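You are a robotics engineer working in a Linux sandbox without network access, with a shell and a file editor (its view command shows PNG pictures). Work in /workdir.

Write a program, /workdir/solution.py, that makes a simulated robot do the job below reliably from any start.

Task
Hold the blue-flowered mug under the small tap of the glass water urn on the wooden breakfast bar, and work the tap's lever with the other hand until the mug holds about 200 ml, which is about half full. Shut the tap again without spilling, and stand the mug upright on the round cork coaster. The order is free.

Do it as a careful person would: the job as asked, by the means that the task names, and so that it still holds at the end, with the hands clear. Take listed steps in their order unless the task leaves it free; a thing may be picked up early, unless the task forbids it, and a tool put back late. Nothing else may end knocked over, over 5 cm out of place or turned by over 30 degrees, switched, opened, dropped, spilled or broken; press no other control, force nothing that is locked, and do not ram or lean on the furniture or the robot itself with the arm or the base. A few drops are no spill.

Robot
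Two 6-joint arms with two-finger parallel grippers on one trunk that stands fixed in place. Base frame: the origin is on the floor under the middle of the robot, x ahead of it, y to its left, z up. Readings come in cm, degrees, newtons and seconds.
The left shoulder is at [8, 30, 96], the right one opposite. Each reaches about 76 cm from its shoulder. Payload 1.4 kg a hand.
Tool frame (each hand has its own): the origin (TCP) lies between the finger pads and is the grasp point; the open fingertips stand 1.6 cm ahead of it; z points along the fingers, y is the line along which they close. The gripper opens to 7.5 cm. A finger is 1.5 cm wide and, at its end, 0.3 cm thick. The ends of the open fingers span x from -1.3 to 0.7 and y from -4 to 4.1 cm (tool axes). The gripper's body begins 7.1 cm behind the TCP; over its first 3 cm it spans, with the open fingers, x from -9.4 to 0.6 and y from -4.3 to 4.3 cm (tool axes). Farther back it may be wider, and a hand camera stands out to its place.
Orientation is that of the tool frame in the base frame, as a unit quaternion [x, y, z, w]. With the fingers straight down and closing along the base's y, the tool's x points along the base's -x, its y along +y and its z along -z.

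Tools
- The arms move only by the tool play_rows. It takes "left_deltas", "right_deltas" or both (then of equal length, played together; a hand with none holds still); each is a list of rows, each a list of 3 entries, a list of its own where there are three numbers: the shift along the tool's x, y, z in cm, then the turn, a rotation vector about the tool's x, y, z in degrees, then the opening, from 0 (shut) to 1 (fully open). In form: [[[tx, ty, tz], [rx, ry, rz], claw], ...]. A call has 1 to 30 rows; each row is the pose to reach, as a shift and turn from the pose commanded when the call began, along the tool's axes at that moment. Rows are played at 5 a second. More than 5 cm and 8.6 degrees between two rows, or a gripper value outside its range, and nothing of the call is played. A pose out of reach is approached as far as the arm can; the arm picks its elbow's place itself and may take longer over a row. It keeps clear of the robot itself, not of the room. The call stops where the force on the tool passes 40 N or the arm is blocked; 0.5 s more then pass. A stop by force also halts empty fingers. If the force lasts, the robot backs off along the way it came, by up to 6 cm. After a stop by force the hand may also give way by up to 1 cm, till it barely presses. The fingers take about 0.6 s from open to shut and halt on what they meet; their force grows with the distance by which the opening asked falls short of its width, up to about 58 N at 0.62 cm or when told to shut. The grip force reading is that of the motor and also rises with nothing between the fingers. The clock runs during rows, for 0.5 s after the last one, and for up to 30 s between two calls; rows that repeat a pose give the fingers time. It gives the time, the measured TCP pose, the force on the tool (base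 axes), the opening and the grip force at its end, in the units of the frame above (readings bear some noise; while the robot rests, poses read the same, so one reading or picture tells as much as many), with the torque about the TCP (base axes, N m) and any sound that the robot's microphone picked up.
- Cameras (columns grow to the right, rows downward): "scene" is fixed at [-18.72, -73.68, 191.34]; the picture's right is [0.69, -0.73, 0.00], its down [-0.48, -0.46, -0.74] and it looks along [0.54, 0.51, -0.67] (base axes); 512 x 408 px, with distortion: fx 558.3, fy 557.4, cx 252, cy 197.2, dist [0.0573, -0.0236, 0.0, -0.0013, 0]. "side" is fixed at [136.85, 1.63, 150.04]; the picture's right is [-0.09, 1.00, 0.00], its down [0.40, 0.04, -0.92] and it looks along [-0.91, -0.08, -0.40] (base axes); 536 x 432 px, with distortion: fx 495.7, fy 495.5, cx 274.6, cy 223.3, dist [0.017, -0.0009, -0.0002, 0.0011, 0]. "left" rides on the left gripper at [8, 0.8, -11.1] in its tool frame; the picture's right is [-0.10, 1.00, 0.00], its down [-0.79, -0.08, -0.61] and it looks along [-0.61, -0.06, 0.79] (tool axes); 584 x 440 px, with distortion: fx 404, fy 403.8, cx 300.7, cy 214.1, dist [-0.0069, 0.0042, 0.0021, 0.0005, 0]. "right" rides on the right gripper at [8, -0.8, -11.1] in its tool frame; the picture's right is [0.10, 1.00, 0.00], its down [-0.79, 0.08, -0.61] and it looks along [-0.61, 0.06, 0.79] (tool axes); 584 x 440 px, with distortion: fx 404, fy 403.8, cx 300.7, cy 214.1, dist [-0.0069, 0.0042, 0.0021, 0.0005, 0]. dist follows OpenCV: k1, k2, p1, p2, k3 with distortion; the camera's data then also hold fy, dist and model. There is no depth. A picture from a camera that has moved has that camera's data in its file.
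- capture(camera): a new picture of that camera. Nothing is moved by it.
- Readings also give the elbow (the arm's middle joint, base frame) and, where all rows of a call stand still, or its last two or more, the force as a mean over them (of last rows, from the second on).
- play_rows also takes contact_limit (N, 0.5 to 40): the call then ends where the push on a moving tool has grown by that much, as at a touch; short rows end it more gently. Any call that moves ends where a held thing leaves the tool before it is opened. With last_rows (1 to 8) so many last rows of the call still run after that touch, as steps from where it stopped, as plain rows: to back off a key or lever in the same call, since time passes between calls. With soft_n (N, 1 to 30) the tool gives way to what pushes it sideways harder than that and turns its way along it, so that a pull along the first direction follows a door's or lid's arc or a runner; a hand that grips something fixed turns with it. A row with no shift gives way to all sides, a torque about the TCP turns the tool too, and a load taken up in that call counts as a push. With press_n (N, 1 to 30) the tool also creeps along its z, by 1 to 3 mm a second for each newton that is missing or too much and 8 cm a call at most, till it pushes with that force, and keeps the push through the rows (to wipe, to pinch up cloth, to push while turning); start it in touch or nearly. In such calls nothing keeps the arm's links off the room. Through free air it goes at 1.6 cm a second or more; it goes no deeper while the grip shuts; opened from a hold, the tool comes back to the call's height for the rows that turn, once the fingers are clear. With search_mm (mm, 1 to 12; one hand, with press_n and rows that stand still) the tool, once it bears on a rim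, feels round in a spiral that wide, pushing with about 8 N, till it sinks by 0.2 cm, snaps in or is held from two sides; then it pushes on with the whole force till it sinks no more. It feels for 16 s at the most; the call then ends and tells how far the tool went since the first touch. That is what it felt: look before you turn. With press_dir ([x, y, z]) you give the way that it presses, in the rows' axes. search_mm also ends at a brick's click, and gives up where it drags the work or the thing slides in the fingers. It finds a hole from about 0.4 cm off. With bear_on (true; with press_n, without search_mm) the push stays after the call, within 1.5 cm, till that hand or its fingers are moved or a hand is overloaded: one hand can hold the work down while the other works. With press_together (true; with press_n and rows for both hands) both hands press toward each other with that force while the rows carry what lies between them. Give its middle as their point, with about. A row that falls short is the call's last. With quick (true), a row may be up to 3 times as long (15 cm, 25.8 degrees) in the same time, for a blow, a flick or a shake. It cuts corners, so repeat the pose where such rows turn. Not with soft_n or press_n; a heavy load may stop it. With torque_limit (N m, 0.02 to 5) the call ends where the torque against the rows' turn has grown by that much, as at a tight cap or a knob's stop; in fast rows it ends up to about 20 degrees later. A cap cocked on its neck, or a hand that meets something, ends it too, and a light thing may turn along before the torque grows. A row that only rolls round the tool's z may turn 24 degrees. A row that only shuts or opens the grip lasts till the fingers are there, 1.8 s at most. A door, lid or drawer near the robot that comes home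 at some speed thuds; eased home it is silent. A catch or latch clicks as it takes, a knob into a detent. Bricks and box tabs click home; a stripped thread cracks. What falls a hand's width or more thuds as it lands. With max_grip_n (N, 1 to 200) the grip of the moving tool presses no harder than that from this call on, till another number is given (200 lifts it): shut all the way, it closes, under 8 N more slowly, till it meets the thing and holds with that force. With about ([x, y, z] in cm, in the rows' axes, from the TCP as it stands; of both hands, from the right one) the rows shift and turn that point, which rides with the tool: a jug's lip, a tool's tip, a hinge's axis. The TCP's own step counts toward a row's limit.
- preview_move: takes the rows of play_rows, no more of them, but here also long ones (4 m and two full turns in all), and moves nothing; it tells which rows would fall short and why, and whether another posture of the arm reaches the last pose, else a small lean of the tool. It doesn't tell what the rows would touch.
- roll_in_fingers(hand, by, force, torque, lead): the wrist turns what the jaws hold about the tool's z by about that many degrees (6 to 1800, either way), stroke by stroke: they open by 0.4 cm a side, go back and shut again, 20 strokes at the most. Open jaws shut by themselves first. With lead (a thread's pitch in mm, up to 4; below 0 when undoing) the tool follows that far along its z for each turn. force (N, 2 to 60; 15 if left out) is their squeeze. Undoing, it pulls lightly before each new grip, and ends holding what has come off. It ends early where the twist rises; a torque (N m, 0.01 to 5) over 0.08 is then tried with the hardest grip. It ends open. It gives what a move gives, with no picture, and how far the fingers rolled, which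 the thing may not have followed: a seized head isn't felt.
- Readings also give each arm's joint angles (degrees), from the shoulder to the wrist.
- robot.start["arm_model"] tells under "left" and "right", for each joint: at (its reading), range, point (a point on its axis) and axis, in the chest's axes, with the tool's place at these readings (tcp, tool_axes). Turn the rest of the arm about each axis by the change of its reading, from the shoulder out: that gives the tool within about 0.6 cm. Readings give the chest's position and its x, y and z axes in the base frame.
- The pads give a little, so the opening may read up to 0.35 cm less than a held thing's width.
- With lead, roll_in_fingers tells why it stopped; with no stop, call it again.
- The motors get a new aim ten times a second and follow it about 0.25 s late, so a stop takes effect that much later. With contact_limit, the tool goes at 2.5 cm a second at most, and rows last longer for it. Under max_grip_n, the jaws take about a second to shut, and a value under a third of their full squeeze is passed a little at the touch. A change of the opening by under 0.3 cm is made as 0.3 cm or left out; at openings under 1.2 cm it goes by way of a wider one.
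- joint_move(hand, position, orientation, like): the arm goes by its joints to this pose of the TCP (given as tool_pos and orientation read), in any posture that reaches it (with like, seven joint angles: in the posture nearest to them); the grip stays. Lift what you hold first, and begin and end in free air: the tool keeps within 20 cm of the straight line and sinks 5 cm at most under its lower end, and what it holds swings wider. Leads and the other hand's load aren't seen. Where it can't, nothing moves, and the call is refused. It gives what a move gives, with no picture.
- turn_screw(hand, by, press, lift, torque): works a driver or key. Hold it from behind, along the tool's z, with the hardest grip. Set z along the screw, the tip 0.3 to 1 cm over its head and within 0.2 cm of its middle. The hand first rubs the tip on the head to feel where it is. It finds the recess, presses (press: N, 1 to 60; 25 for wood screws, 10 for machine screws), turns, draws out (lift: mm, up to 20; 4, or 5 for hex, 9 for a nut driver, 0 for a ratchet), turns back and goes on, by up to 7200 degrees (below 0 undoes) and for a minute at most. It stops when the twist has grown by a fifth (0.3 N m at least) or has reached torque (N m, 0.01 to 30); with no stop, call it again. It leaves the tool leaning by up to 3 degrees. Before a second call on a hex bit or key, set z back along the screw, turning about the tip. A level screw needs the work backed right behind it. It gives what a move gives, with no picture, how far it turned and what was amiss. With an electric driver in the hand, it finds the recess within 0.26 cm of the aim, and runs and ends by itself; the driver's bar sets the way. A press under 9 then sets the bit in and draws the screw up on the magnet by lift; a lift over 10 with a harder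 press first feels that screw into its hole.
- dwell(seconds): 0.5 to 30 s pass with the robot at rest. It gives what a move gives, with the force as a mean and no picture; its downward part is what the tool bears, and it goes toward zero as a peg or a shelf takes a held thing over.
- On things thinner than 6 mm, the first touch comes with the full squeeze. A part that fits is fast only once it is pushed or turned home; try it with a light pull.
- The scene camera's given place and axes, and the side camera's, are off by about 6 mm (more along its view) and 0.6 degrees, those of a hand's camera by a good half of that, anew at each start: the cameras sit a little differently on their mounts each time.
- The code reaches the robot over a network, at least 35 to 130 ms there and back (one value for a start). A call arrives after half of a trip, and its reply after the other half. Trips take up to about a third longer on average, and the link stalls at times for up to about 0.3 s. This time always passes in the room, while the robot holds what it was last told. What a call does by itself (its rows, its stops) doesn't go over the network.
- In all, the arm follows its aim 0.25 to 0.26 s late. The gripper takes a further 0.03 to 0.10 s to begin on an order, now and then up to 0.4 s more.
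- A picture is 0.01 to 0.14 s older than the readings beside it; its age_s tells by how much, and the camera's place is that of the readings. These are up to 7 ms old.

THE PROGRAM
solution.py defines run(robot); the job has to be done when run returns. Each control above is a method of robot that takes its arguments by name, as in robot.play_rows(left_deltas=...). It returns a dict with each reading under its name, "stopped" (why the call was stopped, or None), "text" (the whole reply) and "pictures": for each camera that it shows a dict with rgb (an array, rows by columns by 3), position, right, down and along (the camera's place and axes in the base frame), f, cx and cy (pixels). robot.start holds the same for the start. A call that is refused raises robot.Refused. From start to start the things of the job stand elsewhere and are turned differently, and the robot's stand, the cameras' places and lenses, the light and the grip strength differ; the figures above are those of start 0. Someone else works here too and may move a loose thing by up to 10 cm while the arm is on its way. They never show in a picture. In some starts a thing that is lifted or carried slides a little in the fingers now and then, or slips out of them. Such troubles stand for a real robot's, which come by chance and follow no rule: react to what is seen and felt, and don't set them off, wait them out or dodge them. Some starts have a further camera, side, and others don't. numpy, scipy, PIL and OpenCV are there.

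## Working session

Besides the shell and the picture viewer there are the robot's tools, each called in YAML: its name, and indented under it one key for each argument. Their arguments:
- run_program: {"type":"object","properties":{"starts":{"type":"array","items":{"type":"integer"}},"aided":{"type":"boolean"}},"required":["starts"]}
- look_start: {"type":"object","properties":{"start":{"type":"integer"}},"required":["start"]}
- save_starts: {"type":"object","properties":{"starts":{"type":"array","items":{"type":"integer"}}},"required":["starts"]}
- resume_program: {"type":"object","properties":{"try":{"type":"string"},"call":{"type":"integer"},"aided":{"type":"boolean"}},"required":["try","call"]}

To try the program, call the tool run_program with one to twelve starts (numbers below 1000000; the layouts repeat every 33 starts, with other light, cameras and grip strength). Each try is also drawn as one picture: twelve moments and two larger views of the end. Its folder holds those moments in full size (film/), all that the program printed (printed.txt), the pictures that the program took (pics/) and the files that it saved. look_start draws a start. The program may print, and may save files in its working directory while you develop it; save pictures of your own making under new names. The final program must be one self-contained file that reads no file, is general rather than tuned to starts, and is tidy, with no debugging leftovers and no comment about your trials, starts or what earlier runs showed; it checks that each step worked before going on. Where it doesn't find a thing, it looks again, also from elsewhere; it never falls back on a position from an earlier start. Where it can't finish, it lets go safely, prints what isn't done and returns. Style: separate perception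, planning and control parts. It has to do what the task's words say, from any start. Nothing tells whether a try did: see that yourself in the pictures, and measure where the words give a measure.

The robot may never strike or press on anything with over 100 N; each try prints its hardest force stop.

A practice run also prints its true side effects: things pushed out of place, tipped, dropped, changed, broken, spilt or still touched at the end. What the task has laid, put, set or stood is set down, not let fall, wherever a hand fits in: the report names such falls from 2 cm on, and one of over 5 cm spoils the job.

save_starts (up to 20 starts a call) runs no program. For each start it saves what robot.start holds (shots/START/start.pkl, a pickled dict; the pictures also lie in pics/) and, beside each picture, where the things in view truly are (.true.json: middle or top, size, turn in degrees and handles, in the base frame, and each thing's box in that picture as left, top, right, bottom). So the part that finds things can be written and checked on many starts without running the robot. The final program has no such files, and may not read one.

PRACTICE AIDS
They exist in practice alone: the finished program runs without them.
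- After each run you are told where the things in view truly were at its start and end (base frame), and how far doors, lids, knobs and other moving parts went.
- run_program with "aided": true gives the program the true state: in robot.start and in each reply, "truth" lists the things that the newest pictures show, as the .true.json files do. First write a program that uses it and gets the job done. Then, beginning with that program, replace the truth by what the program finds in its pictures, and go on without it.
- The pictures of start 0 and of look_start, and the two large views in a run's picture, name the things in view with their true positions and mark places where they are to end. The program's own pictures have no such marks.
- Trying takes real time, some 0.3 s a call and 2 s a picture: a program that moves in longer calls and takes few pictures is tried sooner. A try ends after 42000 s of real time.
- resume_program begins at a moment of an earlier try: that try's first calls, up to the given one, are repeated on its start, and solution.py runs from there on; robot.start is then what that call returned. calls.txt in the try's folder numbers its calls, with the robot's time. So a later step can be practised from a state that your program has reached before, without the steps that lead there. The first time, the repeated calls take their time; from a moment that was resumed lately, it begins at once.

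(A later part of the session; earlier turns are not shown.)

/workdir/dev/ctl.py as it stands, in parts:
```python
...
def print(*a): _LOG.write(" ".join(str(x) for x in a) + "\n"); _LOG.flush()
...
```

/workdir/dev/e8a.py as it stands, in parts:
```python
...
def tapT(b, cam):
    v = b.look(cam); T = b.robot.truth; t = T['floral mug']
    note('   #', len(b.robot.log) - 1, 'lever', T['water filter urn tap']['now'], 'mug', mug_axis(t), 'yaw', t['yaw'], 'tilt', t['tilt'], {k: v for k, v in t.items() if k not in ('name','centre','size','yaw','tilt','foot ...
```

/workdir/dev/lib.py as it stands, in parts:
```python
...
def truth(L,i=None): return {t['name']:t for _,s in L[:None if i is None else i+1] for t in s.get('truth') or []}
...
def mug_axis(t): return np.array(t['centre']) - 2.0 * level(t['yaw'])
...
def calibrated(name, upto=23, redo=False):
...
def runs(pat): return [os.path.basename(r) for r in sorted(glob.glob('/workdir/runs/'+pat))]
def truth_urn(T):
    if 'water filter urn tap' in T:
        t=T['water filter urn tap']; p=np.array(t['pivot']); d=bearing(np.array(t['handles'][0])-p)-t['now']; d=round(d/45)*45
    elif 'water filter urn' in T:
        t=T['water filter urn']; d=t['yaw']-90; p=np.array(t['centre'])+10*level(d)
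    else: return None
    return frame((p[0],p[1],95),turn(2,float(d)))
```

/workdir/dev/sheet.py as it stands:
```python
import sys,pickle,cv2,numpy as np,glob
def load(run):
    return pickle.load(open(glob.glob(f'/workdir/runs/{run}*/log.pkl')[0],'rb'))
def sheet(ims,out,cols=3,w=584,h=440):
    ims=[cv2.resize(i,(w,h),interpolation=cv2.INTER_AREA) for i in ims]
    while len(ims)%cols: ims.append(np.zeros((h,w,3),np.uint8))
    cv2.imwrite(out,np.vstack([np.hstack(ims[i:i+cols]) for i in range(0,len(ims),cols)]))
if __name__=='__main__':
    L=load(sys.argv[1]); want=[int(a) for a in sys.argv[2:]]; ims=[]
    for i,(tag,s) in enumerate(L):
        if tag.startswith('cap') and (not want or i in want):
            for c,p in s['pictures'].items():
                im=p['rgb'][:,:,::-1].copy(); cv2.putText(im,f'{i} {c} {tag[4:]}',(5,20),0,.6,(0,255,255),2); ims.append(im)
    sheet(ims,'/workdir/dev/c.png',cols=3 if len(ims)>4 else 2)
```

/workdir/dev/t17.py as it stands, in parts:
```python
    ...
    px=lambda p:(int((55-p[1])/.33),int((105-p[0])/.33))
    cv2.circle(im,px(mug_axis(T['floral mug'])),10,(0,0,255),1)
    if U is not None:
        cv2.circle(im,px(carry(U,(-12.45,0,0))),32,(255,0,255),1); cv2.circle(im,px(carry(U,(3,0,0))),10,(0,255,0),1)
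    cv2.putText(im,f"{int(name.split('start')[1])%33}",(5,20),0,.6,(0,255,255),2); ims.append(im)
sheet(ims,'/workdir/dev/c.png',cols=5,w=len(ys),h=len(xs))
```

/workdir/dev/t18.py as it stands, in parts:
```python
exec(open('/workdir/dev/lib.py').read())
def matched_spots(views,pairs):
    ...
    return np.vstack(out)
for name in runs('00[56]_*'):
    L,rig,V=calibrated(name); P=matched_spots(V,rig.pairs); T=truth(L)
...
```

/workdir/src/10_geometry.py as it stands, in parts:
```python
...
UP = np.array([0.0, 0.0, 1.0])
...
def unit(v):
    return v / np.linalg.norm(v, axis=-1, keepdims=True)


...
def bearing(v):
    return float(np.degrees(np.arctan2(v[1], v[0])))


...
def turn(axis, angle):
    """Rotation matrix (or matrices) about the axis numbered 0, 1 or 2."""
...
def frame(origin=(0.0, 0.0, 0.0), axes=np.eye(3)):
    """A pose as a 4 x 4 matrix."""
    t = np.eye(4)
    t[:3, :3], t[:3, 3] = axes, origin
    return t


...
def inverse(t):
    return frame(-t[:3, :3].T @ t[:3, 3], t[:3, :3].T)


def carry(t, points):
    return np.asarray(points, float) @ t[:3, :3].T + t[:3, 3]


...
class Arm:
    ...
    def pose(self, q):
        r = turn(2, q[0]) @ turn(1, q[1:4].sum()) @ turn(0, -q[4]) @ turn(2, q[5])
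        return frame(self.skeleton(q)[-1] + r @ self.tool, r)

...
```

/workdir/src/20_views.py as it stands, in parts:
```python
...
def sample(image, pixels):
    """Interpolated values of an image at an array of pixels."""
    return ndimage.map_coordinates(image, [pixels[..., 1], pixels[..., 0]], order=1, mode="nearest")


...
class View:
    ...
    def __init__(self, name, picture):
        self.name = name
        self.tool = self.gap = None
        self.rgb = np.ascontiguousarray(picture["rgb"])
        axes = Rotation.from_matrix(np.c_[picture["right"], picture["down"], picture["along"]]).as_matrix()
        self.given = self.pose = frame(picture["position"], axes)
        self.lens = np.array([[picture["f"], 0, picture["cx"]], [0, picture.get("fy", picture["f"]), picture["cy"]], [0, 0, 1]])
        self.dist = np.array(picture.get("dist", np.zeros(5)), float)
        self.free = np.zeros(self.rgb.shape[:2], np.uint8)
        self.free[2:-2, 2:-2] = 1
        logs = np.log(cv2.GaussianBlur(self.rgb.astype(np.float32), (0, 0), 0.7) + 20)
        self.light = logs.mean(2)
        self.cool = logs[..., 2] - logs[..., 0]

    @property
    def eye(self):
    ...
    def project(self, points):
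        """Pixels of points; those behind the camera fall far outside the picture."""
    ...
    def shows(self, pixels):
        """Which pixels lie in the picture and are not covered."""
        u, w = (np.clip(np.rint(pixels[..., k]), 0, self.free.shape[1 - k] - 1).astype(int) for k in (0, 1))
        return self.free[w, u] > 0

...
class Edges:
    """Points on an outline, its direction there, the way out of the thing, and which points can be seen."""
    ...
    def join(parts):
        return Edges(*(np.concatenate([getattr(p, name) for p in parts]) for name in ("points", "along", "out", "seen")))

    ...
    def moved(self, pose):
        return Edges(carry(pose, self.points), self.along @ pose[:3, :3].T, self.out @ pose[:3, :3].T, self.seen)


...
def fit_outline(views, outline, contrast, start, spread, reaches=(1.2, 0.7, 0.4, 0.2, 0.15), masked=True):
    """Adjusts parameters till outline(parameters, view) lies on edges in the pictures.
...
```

```bash
cd /workdir; cat > src/30_bar.py <<'E'


# =====================================================================
# Perception: the bar and the coaster
# =====================================================================

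WORKSPACE = np.stack(np.meshgrid(np.arange(25, 100, 0.25), np.arange(-60, 60, 0.25), [0.0], indexing="ij"), -1)[:, :, 0]
COASTER_RADIUS, COASTER_HEIGHT = 4.55, 0.7


@dataclass
class Bar:
    """The bar's top. Its frame has x pointing out over the near end, y along that end, and z = 0 on the top."""
    pose: np.ndarray
    half_width: float

    @property
    def top(self):
        return self.pose[2, 3]

    def inset(self, points):
        """How far inside the top's edges points lie."""
        local = carry(inverse(self.pose), points)
        return np.minimum(-local[..., 0], self.half_width - np.abs(local[..., 1]))


def matched_spots(views, pairs):
    """Where the matched rays cross."""
    spots = []
    for a, b, first, second in pairs:
        ra, rb = first @ views[a].pose[:3, :3].T, second @ views[b].pose[:3, :3].T
        normal, line = np.cross(ra, rb), views[b].eye - views[a].eye
        sine = np.linalg.norm(normal, axis=1) + 1e-9
        far = (np.cross(line, rb) * normal).sum(1) / sine ** 2
        spots.append((views[a].eye + far[:, None] * ra)[(sine > 0.15) & (np.abs(normal @ line) < 0.3 * sine) & (far > 10)])
    return np.vstack(spots)


def laid_flat(view, image, points):
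    """An image's values at a sheet of points, and where the view shows them."""
    pixels = view.project(points)
    return cv2.remap(image, pixels.astype(np.float32), None, cv2.INTER_LINEAR), view.shows(pixels)


def agreement(views, points):
    """How well the views agree on the grain at a sheet of points: near 1 where a surface lies there."""
    total, count = np.zeros(points.shape[:2]), np.zeros(points.shape[:2])
    grains = []
    for view in views:
        light, shown = laid_flat(view, view.light, points)
        grain = cv2.GaussianBlur(light, (0, 0), 0.8) - cv2.GaussianBlur(light, (0, 0), 2.0)
        grains.append(shown * grain / np.sqrt(cv2.GaussianBlur(grain ** 2, (0, 0), 2.5) + 1e-5))
        total, count = total + grains[-1], count + shown
    products = total ** 2 - sum(g * g for g in grains)
    return cv2.GaussianBlur(products / np.maximum(count * (count - 1), 6), (0, 0), 1.5)


def find_bar(views, pairs):
    """The bar is the level rectangle on which most matched spots lie and the views agree."""
    spots = matched_spots(views, pairs)
    heights = spots[(spots[:, 0] > 30) & (spots[:, 0] < 85) & (np.abs(spots[:, 1]) < 50) & (spots[:, 2] > 70), 2]
    votes = (np.abs(heights[:, None] - heights) < 0.5).sum(1)
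    if len(votes) == 0 or votes.max() < 40:
        return None
    top = np.median(heights[np.abs(heights - heights[votes.argmax()]) < 0.7])
    points = WORKSPACE[::2, ::2] + top * UP
    gain = np.minimum(agreement(views, points), 0.4) - 0.15
    best = (0.0,)
    for heading in np.arange(120.0, 241.0, 1.5):
        local = np.rint(points @ turn(2, heading))[..., :2].reshape(-1, 2).astype(int)
        cells = np.zeros(np.ptp(local, axis=0) + 1)
        np.add.at(cells, tuple((local - local.min(0)).T), gain.ravel())
        sums = cells.cumsum(0).cumsum(1)
        lows = np.minimum.accumulate(sums, 1)
        end, right = np.unravel_index((sums - lows).argmax(), sums.shape)
        left = sums[end, :right + 1].argmin()
        middle = np.array([end + 0.5, (left + right + 1) / 2]) + local.min(0)
        best = max(best, (sums[end, right] - sums[end, left], heading, *middle, (right - left) / 2 - 1))

    def placed(x):
        return frame(turn(2, best[1]) @ (x[1], x[2], top), turn(2, x[0]))

    def outline(x, view):
        near = [np.array([0, s * x[3], 0]) for s in (-1, 1)]
        sides = [Edges.line(p, p - (40, 0, 0), unit(p), 30) for p in near]
        return Edges.join([Edges.line(*near, (1, 0, 0), 40), *sides]).moved(placed(x))

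    start = np.array(best[1:]) - (0, 1, 0, 0)
    x, share, _ = fit_outline(views, outline, lambda light, cool: np.hypot(light, cool) / 0.3, start, (2, 1.5, 1.5, 1.5), (2.0, 1.2, 0.7, 0.4))
    return Bar(placed(x), x[3]) if share > 0.25 else None
E
cat > dev/t19.py <<'E'
exec(open('/workdir/dev/lib.py').read())
ims=[]
for name in runs('00[56]_*'):
    L,rig,V=calibrated(name); T=truth(L); U=truth_urn(T); t0=time.time()
    bar=find_bar(V,rig.pairs); dt=time.time()-t0
    P=WORKSPACE[::2,::2]+94.6*UP; A=agreement(V,P)
    im=cv2.cvtColor(np.clip(A*255+40,0,255).astype(np.uint8),cv2.COLOR_GRAY2BGR)
    if bar:
        d=bar.inset(P); im[np.abs(d)<0.3]=(0,0,255)
        print(name,f'{dt:.1f}s',bar.pose[:3,3],f'{bearing(bar.pose[:3,0])%360:.1f} {bar.half_width:.1f}', None if U is None else carry(inverse(bar.pose),U[:3,3]))
    else: print(name,None)
    im=im[::-1,::-1].copy(); cv2.putText(im,f"{int(name.split('start')[1])%33}",(5,20),0,.6,(0,255,255),2); ims.append(im)
sheet(ims,'/workdir/dev/c.png',cols=5,w=320,h=200)
E
python3 dev/t19.py
```

```text
005_start33 None
005_start34 0.4s [44.56 -7.82 94.62] 179.8 18.8 [-17.71  -8.87   0.38]
005_start35 0.4s [44.72 -8.75 94.81] 179.9 9.4 [-10.68   0.22   0.19]
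005_start36 0.4s [48.86 -7.49 94.76] 180.6 24.6 [-15.72  -8.43   0.24]
005_start37 0.4s [43.58 -3.31 94.44] 179.5 18.9 [-15.78 -15.26   0.56]
005_start38 0.4s [44.87 -2.22 94.41] 179.4 12.6 [-5.69 -3.28  0.59]
005_start39 0.4s [47.95 -2.17 94.45] 181.2 17.9 [-16.37   8.09   0.55]
005_start40 0.4s [48.76 -3.92 94.58] 179.7 28.0 [-20.04  -0.01   0.42]
005_start41 0.4s [54.6   6.82 94.87] 138.5 18.2 [-15.32   6.89   0.13]
005_start42 0.4s [44.15 -3.49 94.25] 179.3 9.4 [-19.36   0.29   0.75]
005_start43 0.4s [44.25  2.56 94.61] 179.8 9.5 [-15.2  -14.     0.39]
005_start44 0.4s [47.92 -3.47 94.54] 178.9 28.0 [-20.09   0.15   0.46]
006_start45 None
006_start46 0.4s [49.07 -3.61 95.03] 179.6 18.9 [-15.4   -5.22  -0.03]
006_start47 0.4s [44.32  0.95 94.43] 181.3 9.5 [-6.28  0.09  0.57]
006_start49 0.5s [43.85  7.03 94.61] 180.4 14.7 [-5.81  6.07  0.39]
006_start50 0.4s [44.87 -1.79 94.48] 179.9 12.0 [-14.63   1.49   0.52]
006_start51 None
006_start52 None
006_start56 0.4s [41.37 -1.51 94.97] 176.2 16.1 [-13.11   6.63   0.03]
006_start60 0.4s [62.88  9.27 94.76] 135.8 6.6 [-7.62 15.14  0.24]
006_start62 0.4s [52.7  -2.35 94.55] 180.2 16.4 [-6.08  6.67  0.45]
006_start63 0.4s [42.61 -3.56 94.94] 179.8 9.6 [-16.91   3.88   0.06]
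006_start64 0.4s [ 44.9  -15.1   94.63] 180.7 22.5 [-14.75 -13.33   0.37]
```

View /workdir/dev/c.png

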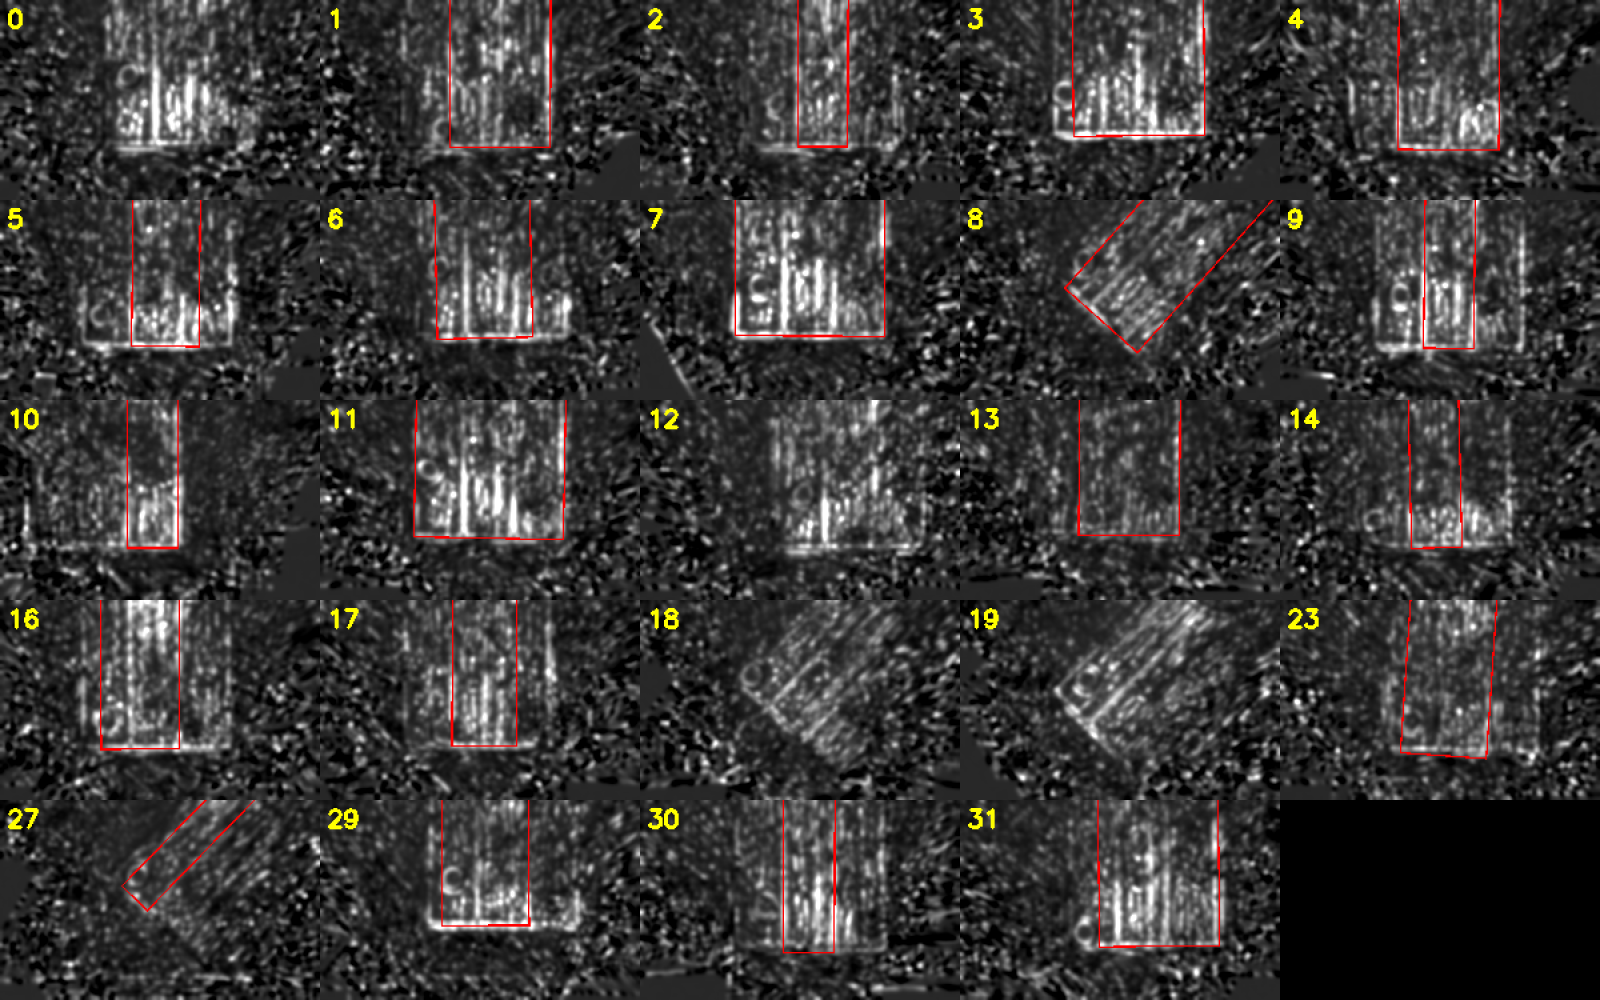

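```bash
cd /workdir; python3 - <<'E'
import re
s=open('src/30_bar.py').read()
a=s.index('    gain = np.minimum(agreement'); 
s=s[:a]+'''    gain = np.clip(agreement(views, points), -0.1, 0.3) - 0.05
    best = (0.0, 0.0, 0.0, 0.0)
    for heading in np.arange(120.0, 241.0, 1.5):
        local = np.rint(points @ turn(2, heading))[..., :2].reshape(-1, 2).astype(int)
        cells = np.zeros(np.ptp(local, axis=0) + 1)
        np.add.at(cells, tuple((local - local.min(0)).T), gain.ravel())
        sums = ndimage.uniform_filter1d(cells.cumsum(0), int(BAR_WIDTH) + 3, 1, mode="constant")
        corner = np.unravel_index(sums.argmax(), sums.shape) + local.min(0)
        best = max(best, (sums.max(), heading, corner[0] - 1.0, corner[1]))

    def placed(x):
        return frame(turn(2, best[1]) @ (x[1], x[2], top), turn(2, x[0]))

    corners = np.array([(0, -BAR_WIDTH / 2, 0), (0, BAR_WIDTH / 2, 0)])
    edges = Edges.join([Edges.line(*corners, (1, 0, 0), 40)] + [Edges.line(p, p - (40, 0, 0), unit(p), 30) for p in corners])
    x, share, _ = fit_outline(views, lambda x, view: edges.moved(placed(x)), lambda light, cool: np.hypot(light, cool) / 0.3,
                              best[1:], (3, 1.5, 2.5), (3.0, 2.0, 1.2, 0.7, 0.4))
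    print(best, x, share)
    return Bar(placed(x)) if share > 0.25 else None
'''
s=s.replace('    half_width: float\n','').replace('self.half_width','BAR_WIDTH / 2').replace('COASTER_RADIUS, COASTER_HEIGHT =','BAR_WIDTH = 56.0\nCOASTER_RADIUS, COASTER_HEIGHT =')
s=s.replace('cv2.GaussianBlur(light, (0, 0), 0.8) - cv2.GaussianBlur(light, (0, 0), 2.0)','cv2.GaussianBlur(light, (0, 0), 1.0) - cv2.GaussianBlur(light, (0, 0), 2.5)').replace('(grain ** 2, (0, 0), 2.5)','(grain ** 2, (0, 0), 3.0)')
open('src/30_bar.py','w').write(s)
E
sed -i 's/ {bar.half_width:.1f}//' dev/t19.py; python3 dev/t19.py | sed 's/np.float64//g' | cut -c1-150
```

```text
((26.73922520672381), (180.0), (-43.0), np.int64(9)) [180.08 -42.59   8.18] 0.4623374044895172
005_start33 0.4s [42.59 -8.18 94.63] 180.1 [-16.9    5.25   0.37]
((23.001277173995692), (181.5), (-42.0), np.int64(2)) [180.29 -41.43  -0.02] 0.46117085218429565
005_start34 0.4s [41.42  1.11 94.62] 180.3 [-20.88   0.21   0.38]
((21.884846409511095), (199.5), (-23.0), np.int64(32)) [199.06 -22.74  32.06] 0.14866816997528076
005_start35 None
((23.768916492148822), (178.5), (-46.0), np.int64(3)) [180.05 -45.69   2.35] 0.3592255711555481
005_start36 0.4s [45.61 -3.54 94.76] 180.0 [-18.89  -4.63   0.24]
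((22.966383934714987), (181.5), (-43.0), np.int64(-3)) [179.48 -43.81  -4.6 ] 0.5019692778587341
005_start37 0.4s [43.67  5.75 94.44] 179.5 [-15.77  -6.19   0.56]
((23.103964339345016), (177.0), (-44.0), np.int64(-3)) [179.7  -44.8   -3.01] 0.7474369406700134
005_start38 0.4s [44.9   0.66 94.41] 179.7 [-5.7  -0.37  0.59]
((23.09474007150542), (178.5), (-47.0), np.int64(4)) [180.08 -48.2    3.56] 0.6117368340492249
005_start39 0.4s [48.09 -4.82 94.45] 180.1 [-16.4    5.1    0.55]
((29.726610280592496), (177.0), (-47.0), np.int64(0)) [179.69 -48.88   1.33] 0.7866673469543457
005_start40 0.4s [48.75 -3.89 94.58] 179.7 [-20.05   0.     0.42]
((25.584160238378622), (136.5), (-34.0), np.int64(-40)) [136.75 -34.98 -39.4 ] 0.43029138445854187
005_start41 0.4s [52.49  4.5  94.87] 136.7 [-15.47   3.29   0.13]
((21.816520981023604), (180.0), (-41.0), np.int64(5)) [179.16 -41.41   3.64] 0.4508339762687683
005_start42 0.4s [41.41 -3.64 94.25] 179.2 [-22.09   0.04   0.75]
((18.256057208946068), (180.0), (-44.0), np.int64(-20)) [179.63 -44.93 -21.09] 0.6066414713859558
005_start43 0.4s [44.93 21.09 94.61] 179.6 [-14.6    4.49   0.39]
((29.43047170977939), (178.5), (-46.0), np.int64(3)) [180.08 -45.28   2.67] 0.5433364510536194
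005_start44 0.4s [45.19 -3.85 94.54] 180.1 [-22.81   0.18   0.46]
((18.725925809696744), (181.5), (-41.0), np.int64(20)) [180.45 -40.49  19.96] 0.3210005760192871
006_start45 0.4s [ 40.99 -18.89  95.14] 180.5 [-15.21   0.23  -0.14]
((21.235109971338606), (180.0), (-33.0), np.int64(-5)) [179.77 -33.77  -5.52] 0.3576497733592987
006_start46 0.4s [33.77  5.52 95.03] 179.8 [-30.74   3.9   -0.03]
((17.072190458407047), (183.0), (-45.0), np.int64(3)) [180.87 -44.32   1.46] 0.47062286734580994
006_start47 0.4s [44.33  0.86 94.43] 180.9 [-6.27 -0.04  0.57]
((26.878808840320513), (181.5), (-43.0), np.int64(0)) [180.13 -43.88  -0.11] 0.6724435091018677
006_start49 0.4s [43.86  1.26 94.61] 180.1 [-5.84  0.27  0.39]
((23.426631797599832), (183.0), (-39.0), np.int64(4)) [180.54 -38.6    1.52] 0.3525056540966034
006_start50 0.4s [38.63  0.5  94.48] 180.5 [-20.84   4.     0.52]
((18.633526438149076), (138.0), (-35.0), np.int64(-35)) [136.16 -35.71 -38.3 ] 0.48335522413253784
006_start51 0.4s [52.16  4.57 94.83] 136.2 [-9.56 -0.63  0.17]
((23.337791222345558), (135.0), (-28.0), np.int64(-35)) [134.93 -28.55 -35.97] 0.5220955014228821
006_start52 0.6s [45.63  5.25 94.67] 134.9 [-15.93   4.77   0.33]
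((27.625931197708844), (181.5), (-41.0), np.int64(12)) [179.25 -42.03  10.35] 0.5162366628646851
006_start56 0.4s [42.28 -9.24 94.97] 179.3 [-11.71  -0.4    0.03]
((8.896096028956281), (196.5), (-54.0), np.int64(38)) [195.98 -54.54  37.9 ] 0.2235555350780487
006_start60 None
((20.89994778397992), (178.5), (-51.0), np.int64(8)) [179.36 -52.74   7.37] 0.6196257472038269
006_start62 0.4s [52.53 -8.75 94.55] 179.4 [-6.27  0.18  0.45]
((19.071237808764455), (181.5), (-43.0), np.int64(5)) [179.51 -42.58   4.81] 0.4461696743965149
006_start63 0.4s [42.69 -3.7  94.94] 179.5 [-16.84   3.66   0.06]
((26.058256309840267), (183.0), (-44.0), np.int64(15)) [180.69 -44.29  11.4 ] 0.5629453063011169
006_start64 0.5s [44.83 -9.06 94.63] 180.7 [-14.76  -7.29   0.37]
```

View /workdir/dev/c.png

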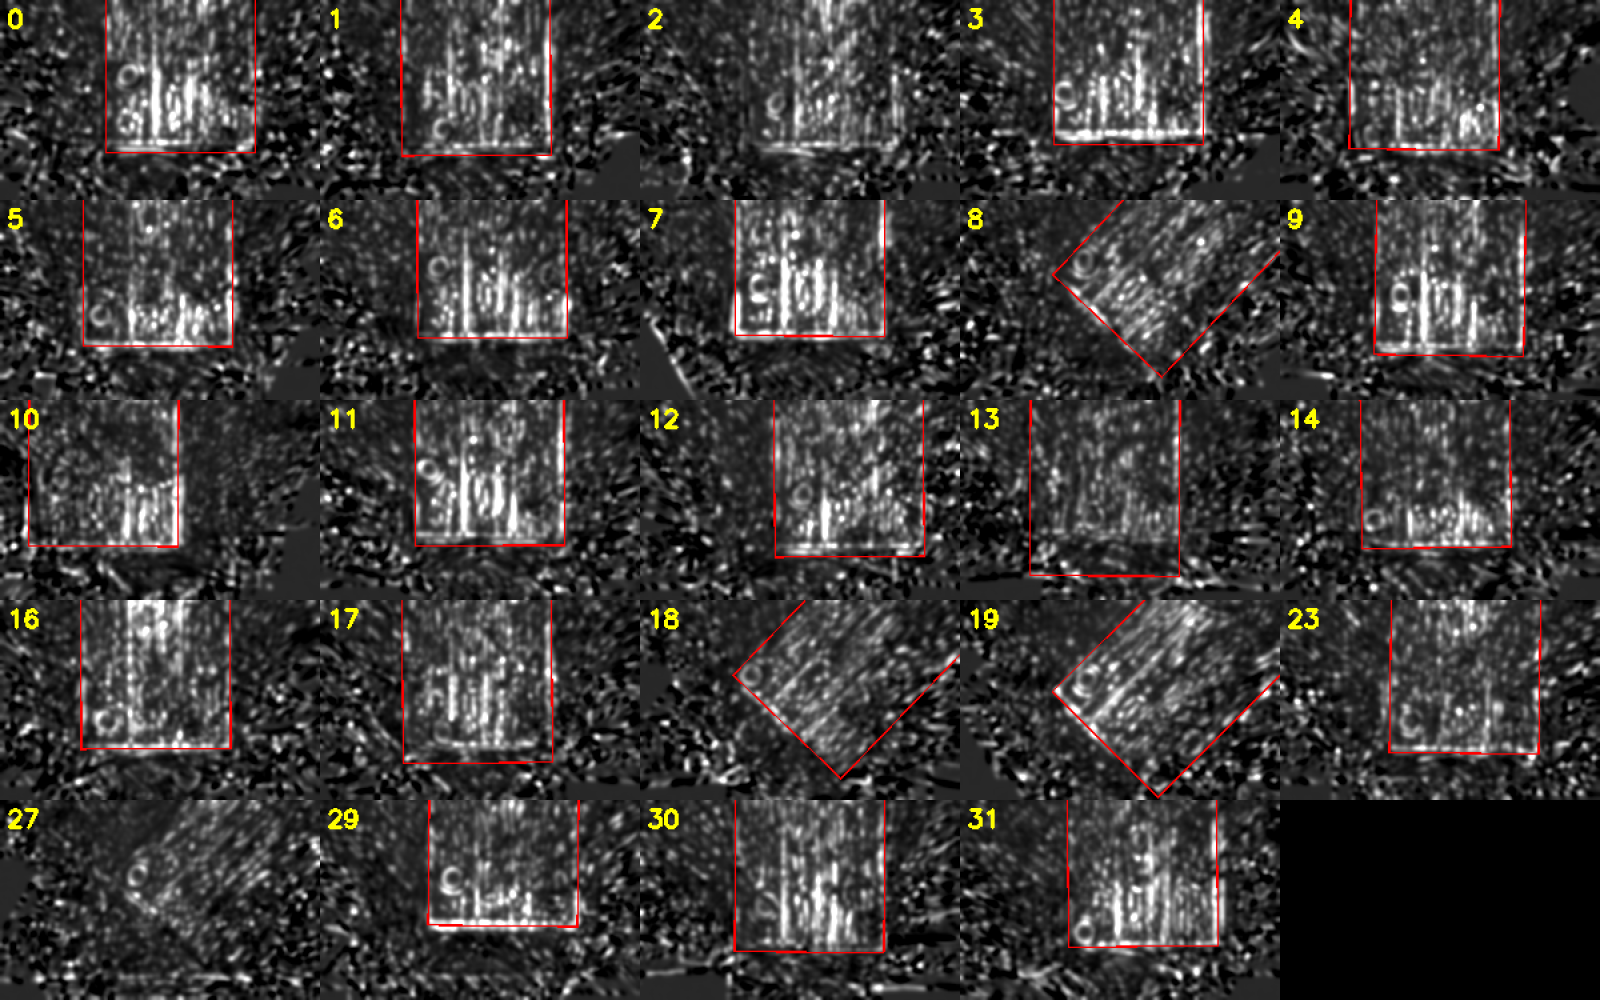

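```bash
cd /workdir; cat > dev/t20.py <<'E'
exec(open('/workdir/dev/lib.py').read())
def woodness(views, points, spots):
    total,count=np.zeros(points.shape[:2]),np.zeros(points.shape[:2])
    for v in views:
        logs=np.log(cv2.GaussianBlur(v.rgb.astype(np.float32),(0,0),1.0)+20)
        tone=np.dstack([logs.mean(2)/0.35,(logs[...,2]-logs[...,0])/0.12,(2*logs[...,1]-logs[...,0]-logs[...,2])/0.07])
        known,shown=laid_flat(v,tone,spots[None])
        if shown.sum()<20: continue
        flat,ok=laid_flat(v,tone,points)
        total+=ok*np.exp(-0.25*((flat-np.median(known[shown],0))**2).sum(-1)); count+=ok
    return total/np.maximum(count,2)
ims=[]
for name in runs('00[56]_*'):
    L,rig,V=calibrated(name); S=matched_spots(V,rig.pairs); h=S[(S[:,0]>30)&(S[:,0]<85)&(np.abs(S[:,1])<50)&(S[:,2]>70)]
    z=h[:,2]; z0=z[(np.abs(z[:,None]-z)<.5).sum(1).argmax()]; on=h[np.abs(z-z0)<.7]
    P=WORKSPACE[::2,::2]+np.median(on[:,2])*UP; A=woodness(V,P,on)
    im=cv2.cvtColor(np.clip(A*300,0,255).astype(np.uint8),cv2.COLOR_GRAY2BGR)
    im=im[::-1,::-1].copy(); cv2.putText(im,f"{int(name.split('start')[1])%33}",(5,20),0,.6,(0,255,255),2); ims.append(im)
sheet(ims,'/workdir/dev/c.png',cols=5,w=320,h=200)
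E
python3 dev/t20.py
```

```text
(no output)
```

View /workdir/dev/c.png

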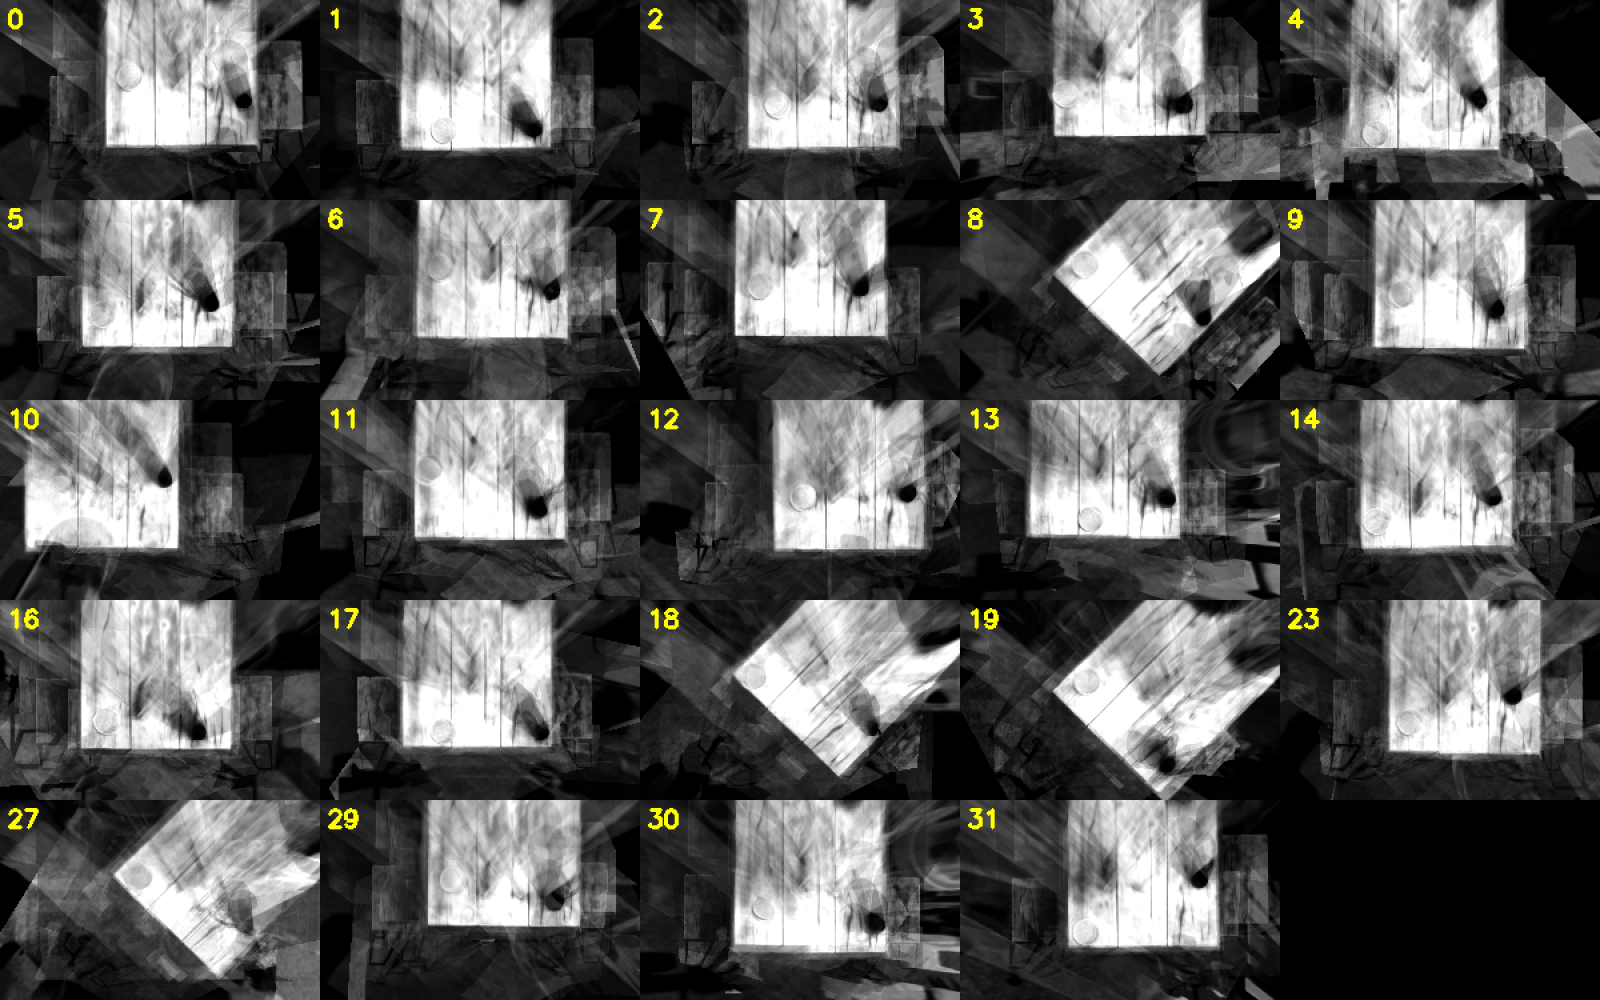

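```bash
cd /workdir; cat > src/30_bar.py <<'E'


# =====================================================================
# Perception: the bar and the coaster
# =====================================================================

BAR_WIDTH = 56.0
COASTER_RADIUS, COASTER_HEIGHT = 4.55, 0.7


def grid(xs, ys, z=0.0):
    """A level sheet of points."""
    return np.stack(np.meshgrid(xs, ys, [z], indexing="ij"), -1)[:, :, 0]


@dataclass
class Bar:
    """The bar's top. Its frame has x pointing out over the near end, y along that end, and z = 0 on the top."""
    pose: np.ndarray

    @property
    def top(self):
        return self.pose[2, 3]

    def inset(self, points):
        """How far inside the top's edges points lie."""
        local = carry(inverse(self.pose), points)
        return np.minimum(-local[..., 0], BAR_WIDTH / 2 - np.abs(local[..., 1]))

    def sheet(self, step, length=48.0):
        """Points that cover the near part of the top."""
        return carry(self.pose, grid(np.arange(-length, 0, step), np.arange(-BAR_WIDTH / 2, BAR_WIDTH / 2, step)))


def matched_spots(views, pairs):
    """Where the matched rays cross."""
    spots = []
    for a, b, first, second in pairs:
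        ra, rb = first @ views[a].pose[:3, :3].T, second @ views[b].pose[:3, :3].T
        normal, line = np.cross(ra, rb), views[b].eye - views[a].eye
        sine = np.linalg.norm(normal, axis=1) + 1e-9
        far = (np.cross(line, rb) * normal).sum(1) / sine ** 2
        spots.append((views[a].eye + far[:, None] * ra)[(sine > 0.15) & (np.abs(normal @ line) < 0.3 * sine) & (far > 10)])
    return np.vstack(spots)


def laid_flat(view, image, points):
    """An image's values at a sheet of points, and where the view shows them."""
    pixels = view.project(points)
    return cv2.remap(image, pixels.astype(np.float32), None, cv2.INTER_LINEAR), view.shows(pixels)


def likeness(views, points, spots):
    """The share of the views in which points have the colour that the spots have there."""
    total = count = np.zeros(points.shape[:2])
    for view in views:
        tone = np.dstack([view.light / 0.35, view.cool / 0.12, view.green / 0.07])
        known, shown = laid_flat(view, tone, spots[None])
        if shown.sum() >= 20:
            found, seen = laid_flat(view, tone, points)
            total = total + seen * np.exp(-0.25 * ((found - np.median(known[shown], 0)) ** 2).sum(-1))
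            count = count + seen
    return total / np.maximum(count, 2)


def find_bar(views, pairs):
    """The bar's top is the level on which most matched spots lie, as far as it keeps their colour."""
    spots = matched_spots(views, pairs)
    spots = spots[(spots[:, 0] > 30) & (spots[:, 0] < 85) & (np.abs(spots[:, 1]) < 50) & (spots[:, 2] > 70)]
    near = np.abs(spots[:, None, 2] - spots[:, 2]) < 0.6
    if len(spots) == 0 or near.sum(1).max() < 40:
        return None
    spots = spots[near[near.sum(1).argmax()]]
    middle = np.median(spots, 0)
    steps = np.arange(-60, 60, 0.5)
    gain = likeness(views, middle + grid(steps, steps), spots) - 0.5
    best = (0.0, None)
    for heading in np.arange(110.0, 250.5, 1.0):
        cells = sample(gain.T, (grid(steps[20:-20], steps)[..., :2] @ turn(2, heading)[:2, :2].T + 60) * 2)
        sums = ndimage.uniform_filter1d(cells.cumsum(0), int(2 * BAR_WIDTH) + 1, 1, mode="nearest")
        sums[60:] -= 0.5 * sums[:-60].copy()
        end, across = np.unravel_index(sums.argmax(), sums.shape)
        if sums[end, across] > best[0]:
            best = (sums[end, across], frame(middle, turn(2, heading)) @ frame((steps[20 + end], steps[across], 0)))
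    return Bar(best[1]) if best[0] > 5 else None
E
python3 - <<'E'
s=open('/workdir/src/20_views.py').read()
s=s.replace("""        self.cool = logs[..., 2] - logs[..., 0]
""","""        self.cool = logs[..., 2] - logs[..., 0]
        self.green = 2 * logs[..., 1] - logs[..., 0] - logs[..., 2]
""")
open('/workdir/src/20_views.py','w').write(s)
E
cat > dev/t19.py <<'E'
exec(open('/workdir/dev/lib.py').read())
ims=[]
for name in runs('00[56]_*'):
    L,rig,V=calibrated(name); T=truth(L); U=truth_urn(T); t0=time.time()
    bar=find_bar(V,rig.pairs); dt=time.time()-t0
    P=grid(np.arange(25,100,.5),np.arange(-60,60,.5),bar.top); A=likeness(V,P,bar.sheet(3,20).reshape(-1,3))
    im=cv2.cvtColor(np.clip(A*255+40,0,255).astype(np.uint8),cv2.COLOR_GRAY2BGR)
    if bar:
        d=bar.inset(P); im[np.abs(d)<0.3]=(0,0,255)
        print(name,f'{dt:.1f}s',bar.pose[:3,3],f'{bearing(bar.pose[:3,0])%360:.1f}', None if U is None else carry(inverse(bar.pose),U[:3,3]), carry(inverse(bar.pose),mug_axis(T['floral mug']))[:2], carry(inverse(bar.pose),T['cork coaster']['centre'])[:2])
    else: print(name,None)
    im=im[::-1,::-1].copy(); cv2.putText(im,f"{int(name.split('start')[1])%33}",(5,20),0,.6,(0,255,255),2); ims.append(im)
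sheet(ims,'/workdir/dev/c.png',cols=5,w=320,h=200)
E
python3 dev/t19.py
```

```text
005_start33 0.4s [45.7  -8.17 94.67] 180.0 [-13.8    5.23   0.33] [-14.85  24.28] [-24.1  -18.57]
005_start34 0.4s [44.79  0.99 94.59] 180.0 [-17.51  -0.01   0.41] [-5.92 22.02] [ -6.31 -12.41]
005_start35 0.4s [44.98 -9.64 94.84] 181.0 [-10.43  -0.46   0.16] [-15.12  21.19] [-15.53 -17.67]
005_start36 0.4s [49.16 -3.73 94.78] 180.0 [-15.34  -4.83   0.22] [-11.16  20.88] [-15.24 -23.33]
005_start37 0.4s [43.97  5.41 94.43] 180.0 [-15.53  -6.39   0.57] [-18.69  19.85] [ -4.93 -18.89]
005_start38 0.4s [45.29  0.54 94.44] 180.0 [-5.31 -0.46  0.56] [-14.75  19.72] [-10.11 -21.36]
005_start39 0.4s [48.45 -5.2  94.47] 180.0 [-16.05   4.7    0.53] [-18.2   21.25] [-26.45 -20.6 ]
005_start40 0.4s [49.29 -4.21 94.57] 180.0 [-19.51  -0.21   0.43] [-17.67  18.91] [-17.71 -18.91]
005_start41 0.4s [53.42  4.92 94.88] 135.0 [-15.2    3.78   0.12] [-26.96  24.7 ] [ -9.83 -21.11]
005_start42 0.4s [44.54 -4.09 94.28] 180.0 [-18.96  -0.09   0.72] [-13.6   17.35] [-18.56 -18.19]
005_start43 0.4s [45.03 21.31 94.65] 180.0 [-14.47   4.81   0.35] [-24.12  23.36] [-23.47 -14.09]
005_start44 0.4s [48.16 -3.63 94.53] 180.0 [-19.84   0.37   0.47] [-11.46  18.69] [-25.94 -22.13]
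006_start45 0.3s [ 43.99 -18.69  95.18] 180.0 [-12.21   0.31  -0.18] [-20.57  21.81] [-19.71 -17.19]
006_start46 0.4s [48.41  5.4  95.05] 179.0 [-16.15   3.62  -0.05] [-15.57  22.92] [-6.09 -5.91]
006_start47 0.4s [44.83  0.69 94.43] 181.0 [-5.77 -0.2   0.57] [-17.19  21.63] [ -9.37 -22.75]
006_start49 0.4s [44.35  1.08 94.61] 180.0 [-5.35  0.08  0.39] [-5.56 16.14] [ -9.65 -18.62]
006_start50 0.4s [44.93  0.68 94.48] 180.0 [-14.57   3.98   0.52] [-4.29 23.96] [ -4.57 -13.22]
006_start51 0.4s [52.85  4.63 94.83] 136.0 [-9.11 -0.14  0.17] [-20.73  24.13] [ -4.32 -21.51]
006_start52 0.4s [46.39  4.47 94.67] 135.0 [-14.84   4.78   0.33] [-9.32 22.7 ] [-10.46 -21.1 ]
006_start56 0.4s [42.77 -9.58 95.01] 180.0 [-11.23  -0.58  -0.01] [-22.38  17.57] [-11.63 -21.28]
006_start60 0.4s [51.93 -3.01 94.86] 136.0 [-6.93 -1.28  0.14] [-20.96  21.26] [ -6.36 -21.31]
006_start62 0.4s [52.8  -9.27 94.54] 180.0 [-6.   -0.27  0.46] [-9.88 18.21] [-18.   -19.17]
006_start63 0.4s [42.82 -4.26 94.95] 180.0 [-16.68   3.24   0.05] [-11.48  24.64] [-15.58 -16.96]
006_start64 0.4s [45.42 -8.93 94.62] 180.0 [-14.08  -7.33   0.38] [-23.37  21.41] [ -3.78 -21.73]
```

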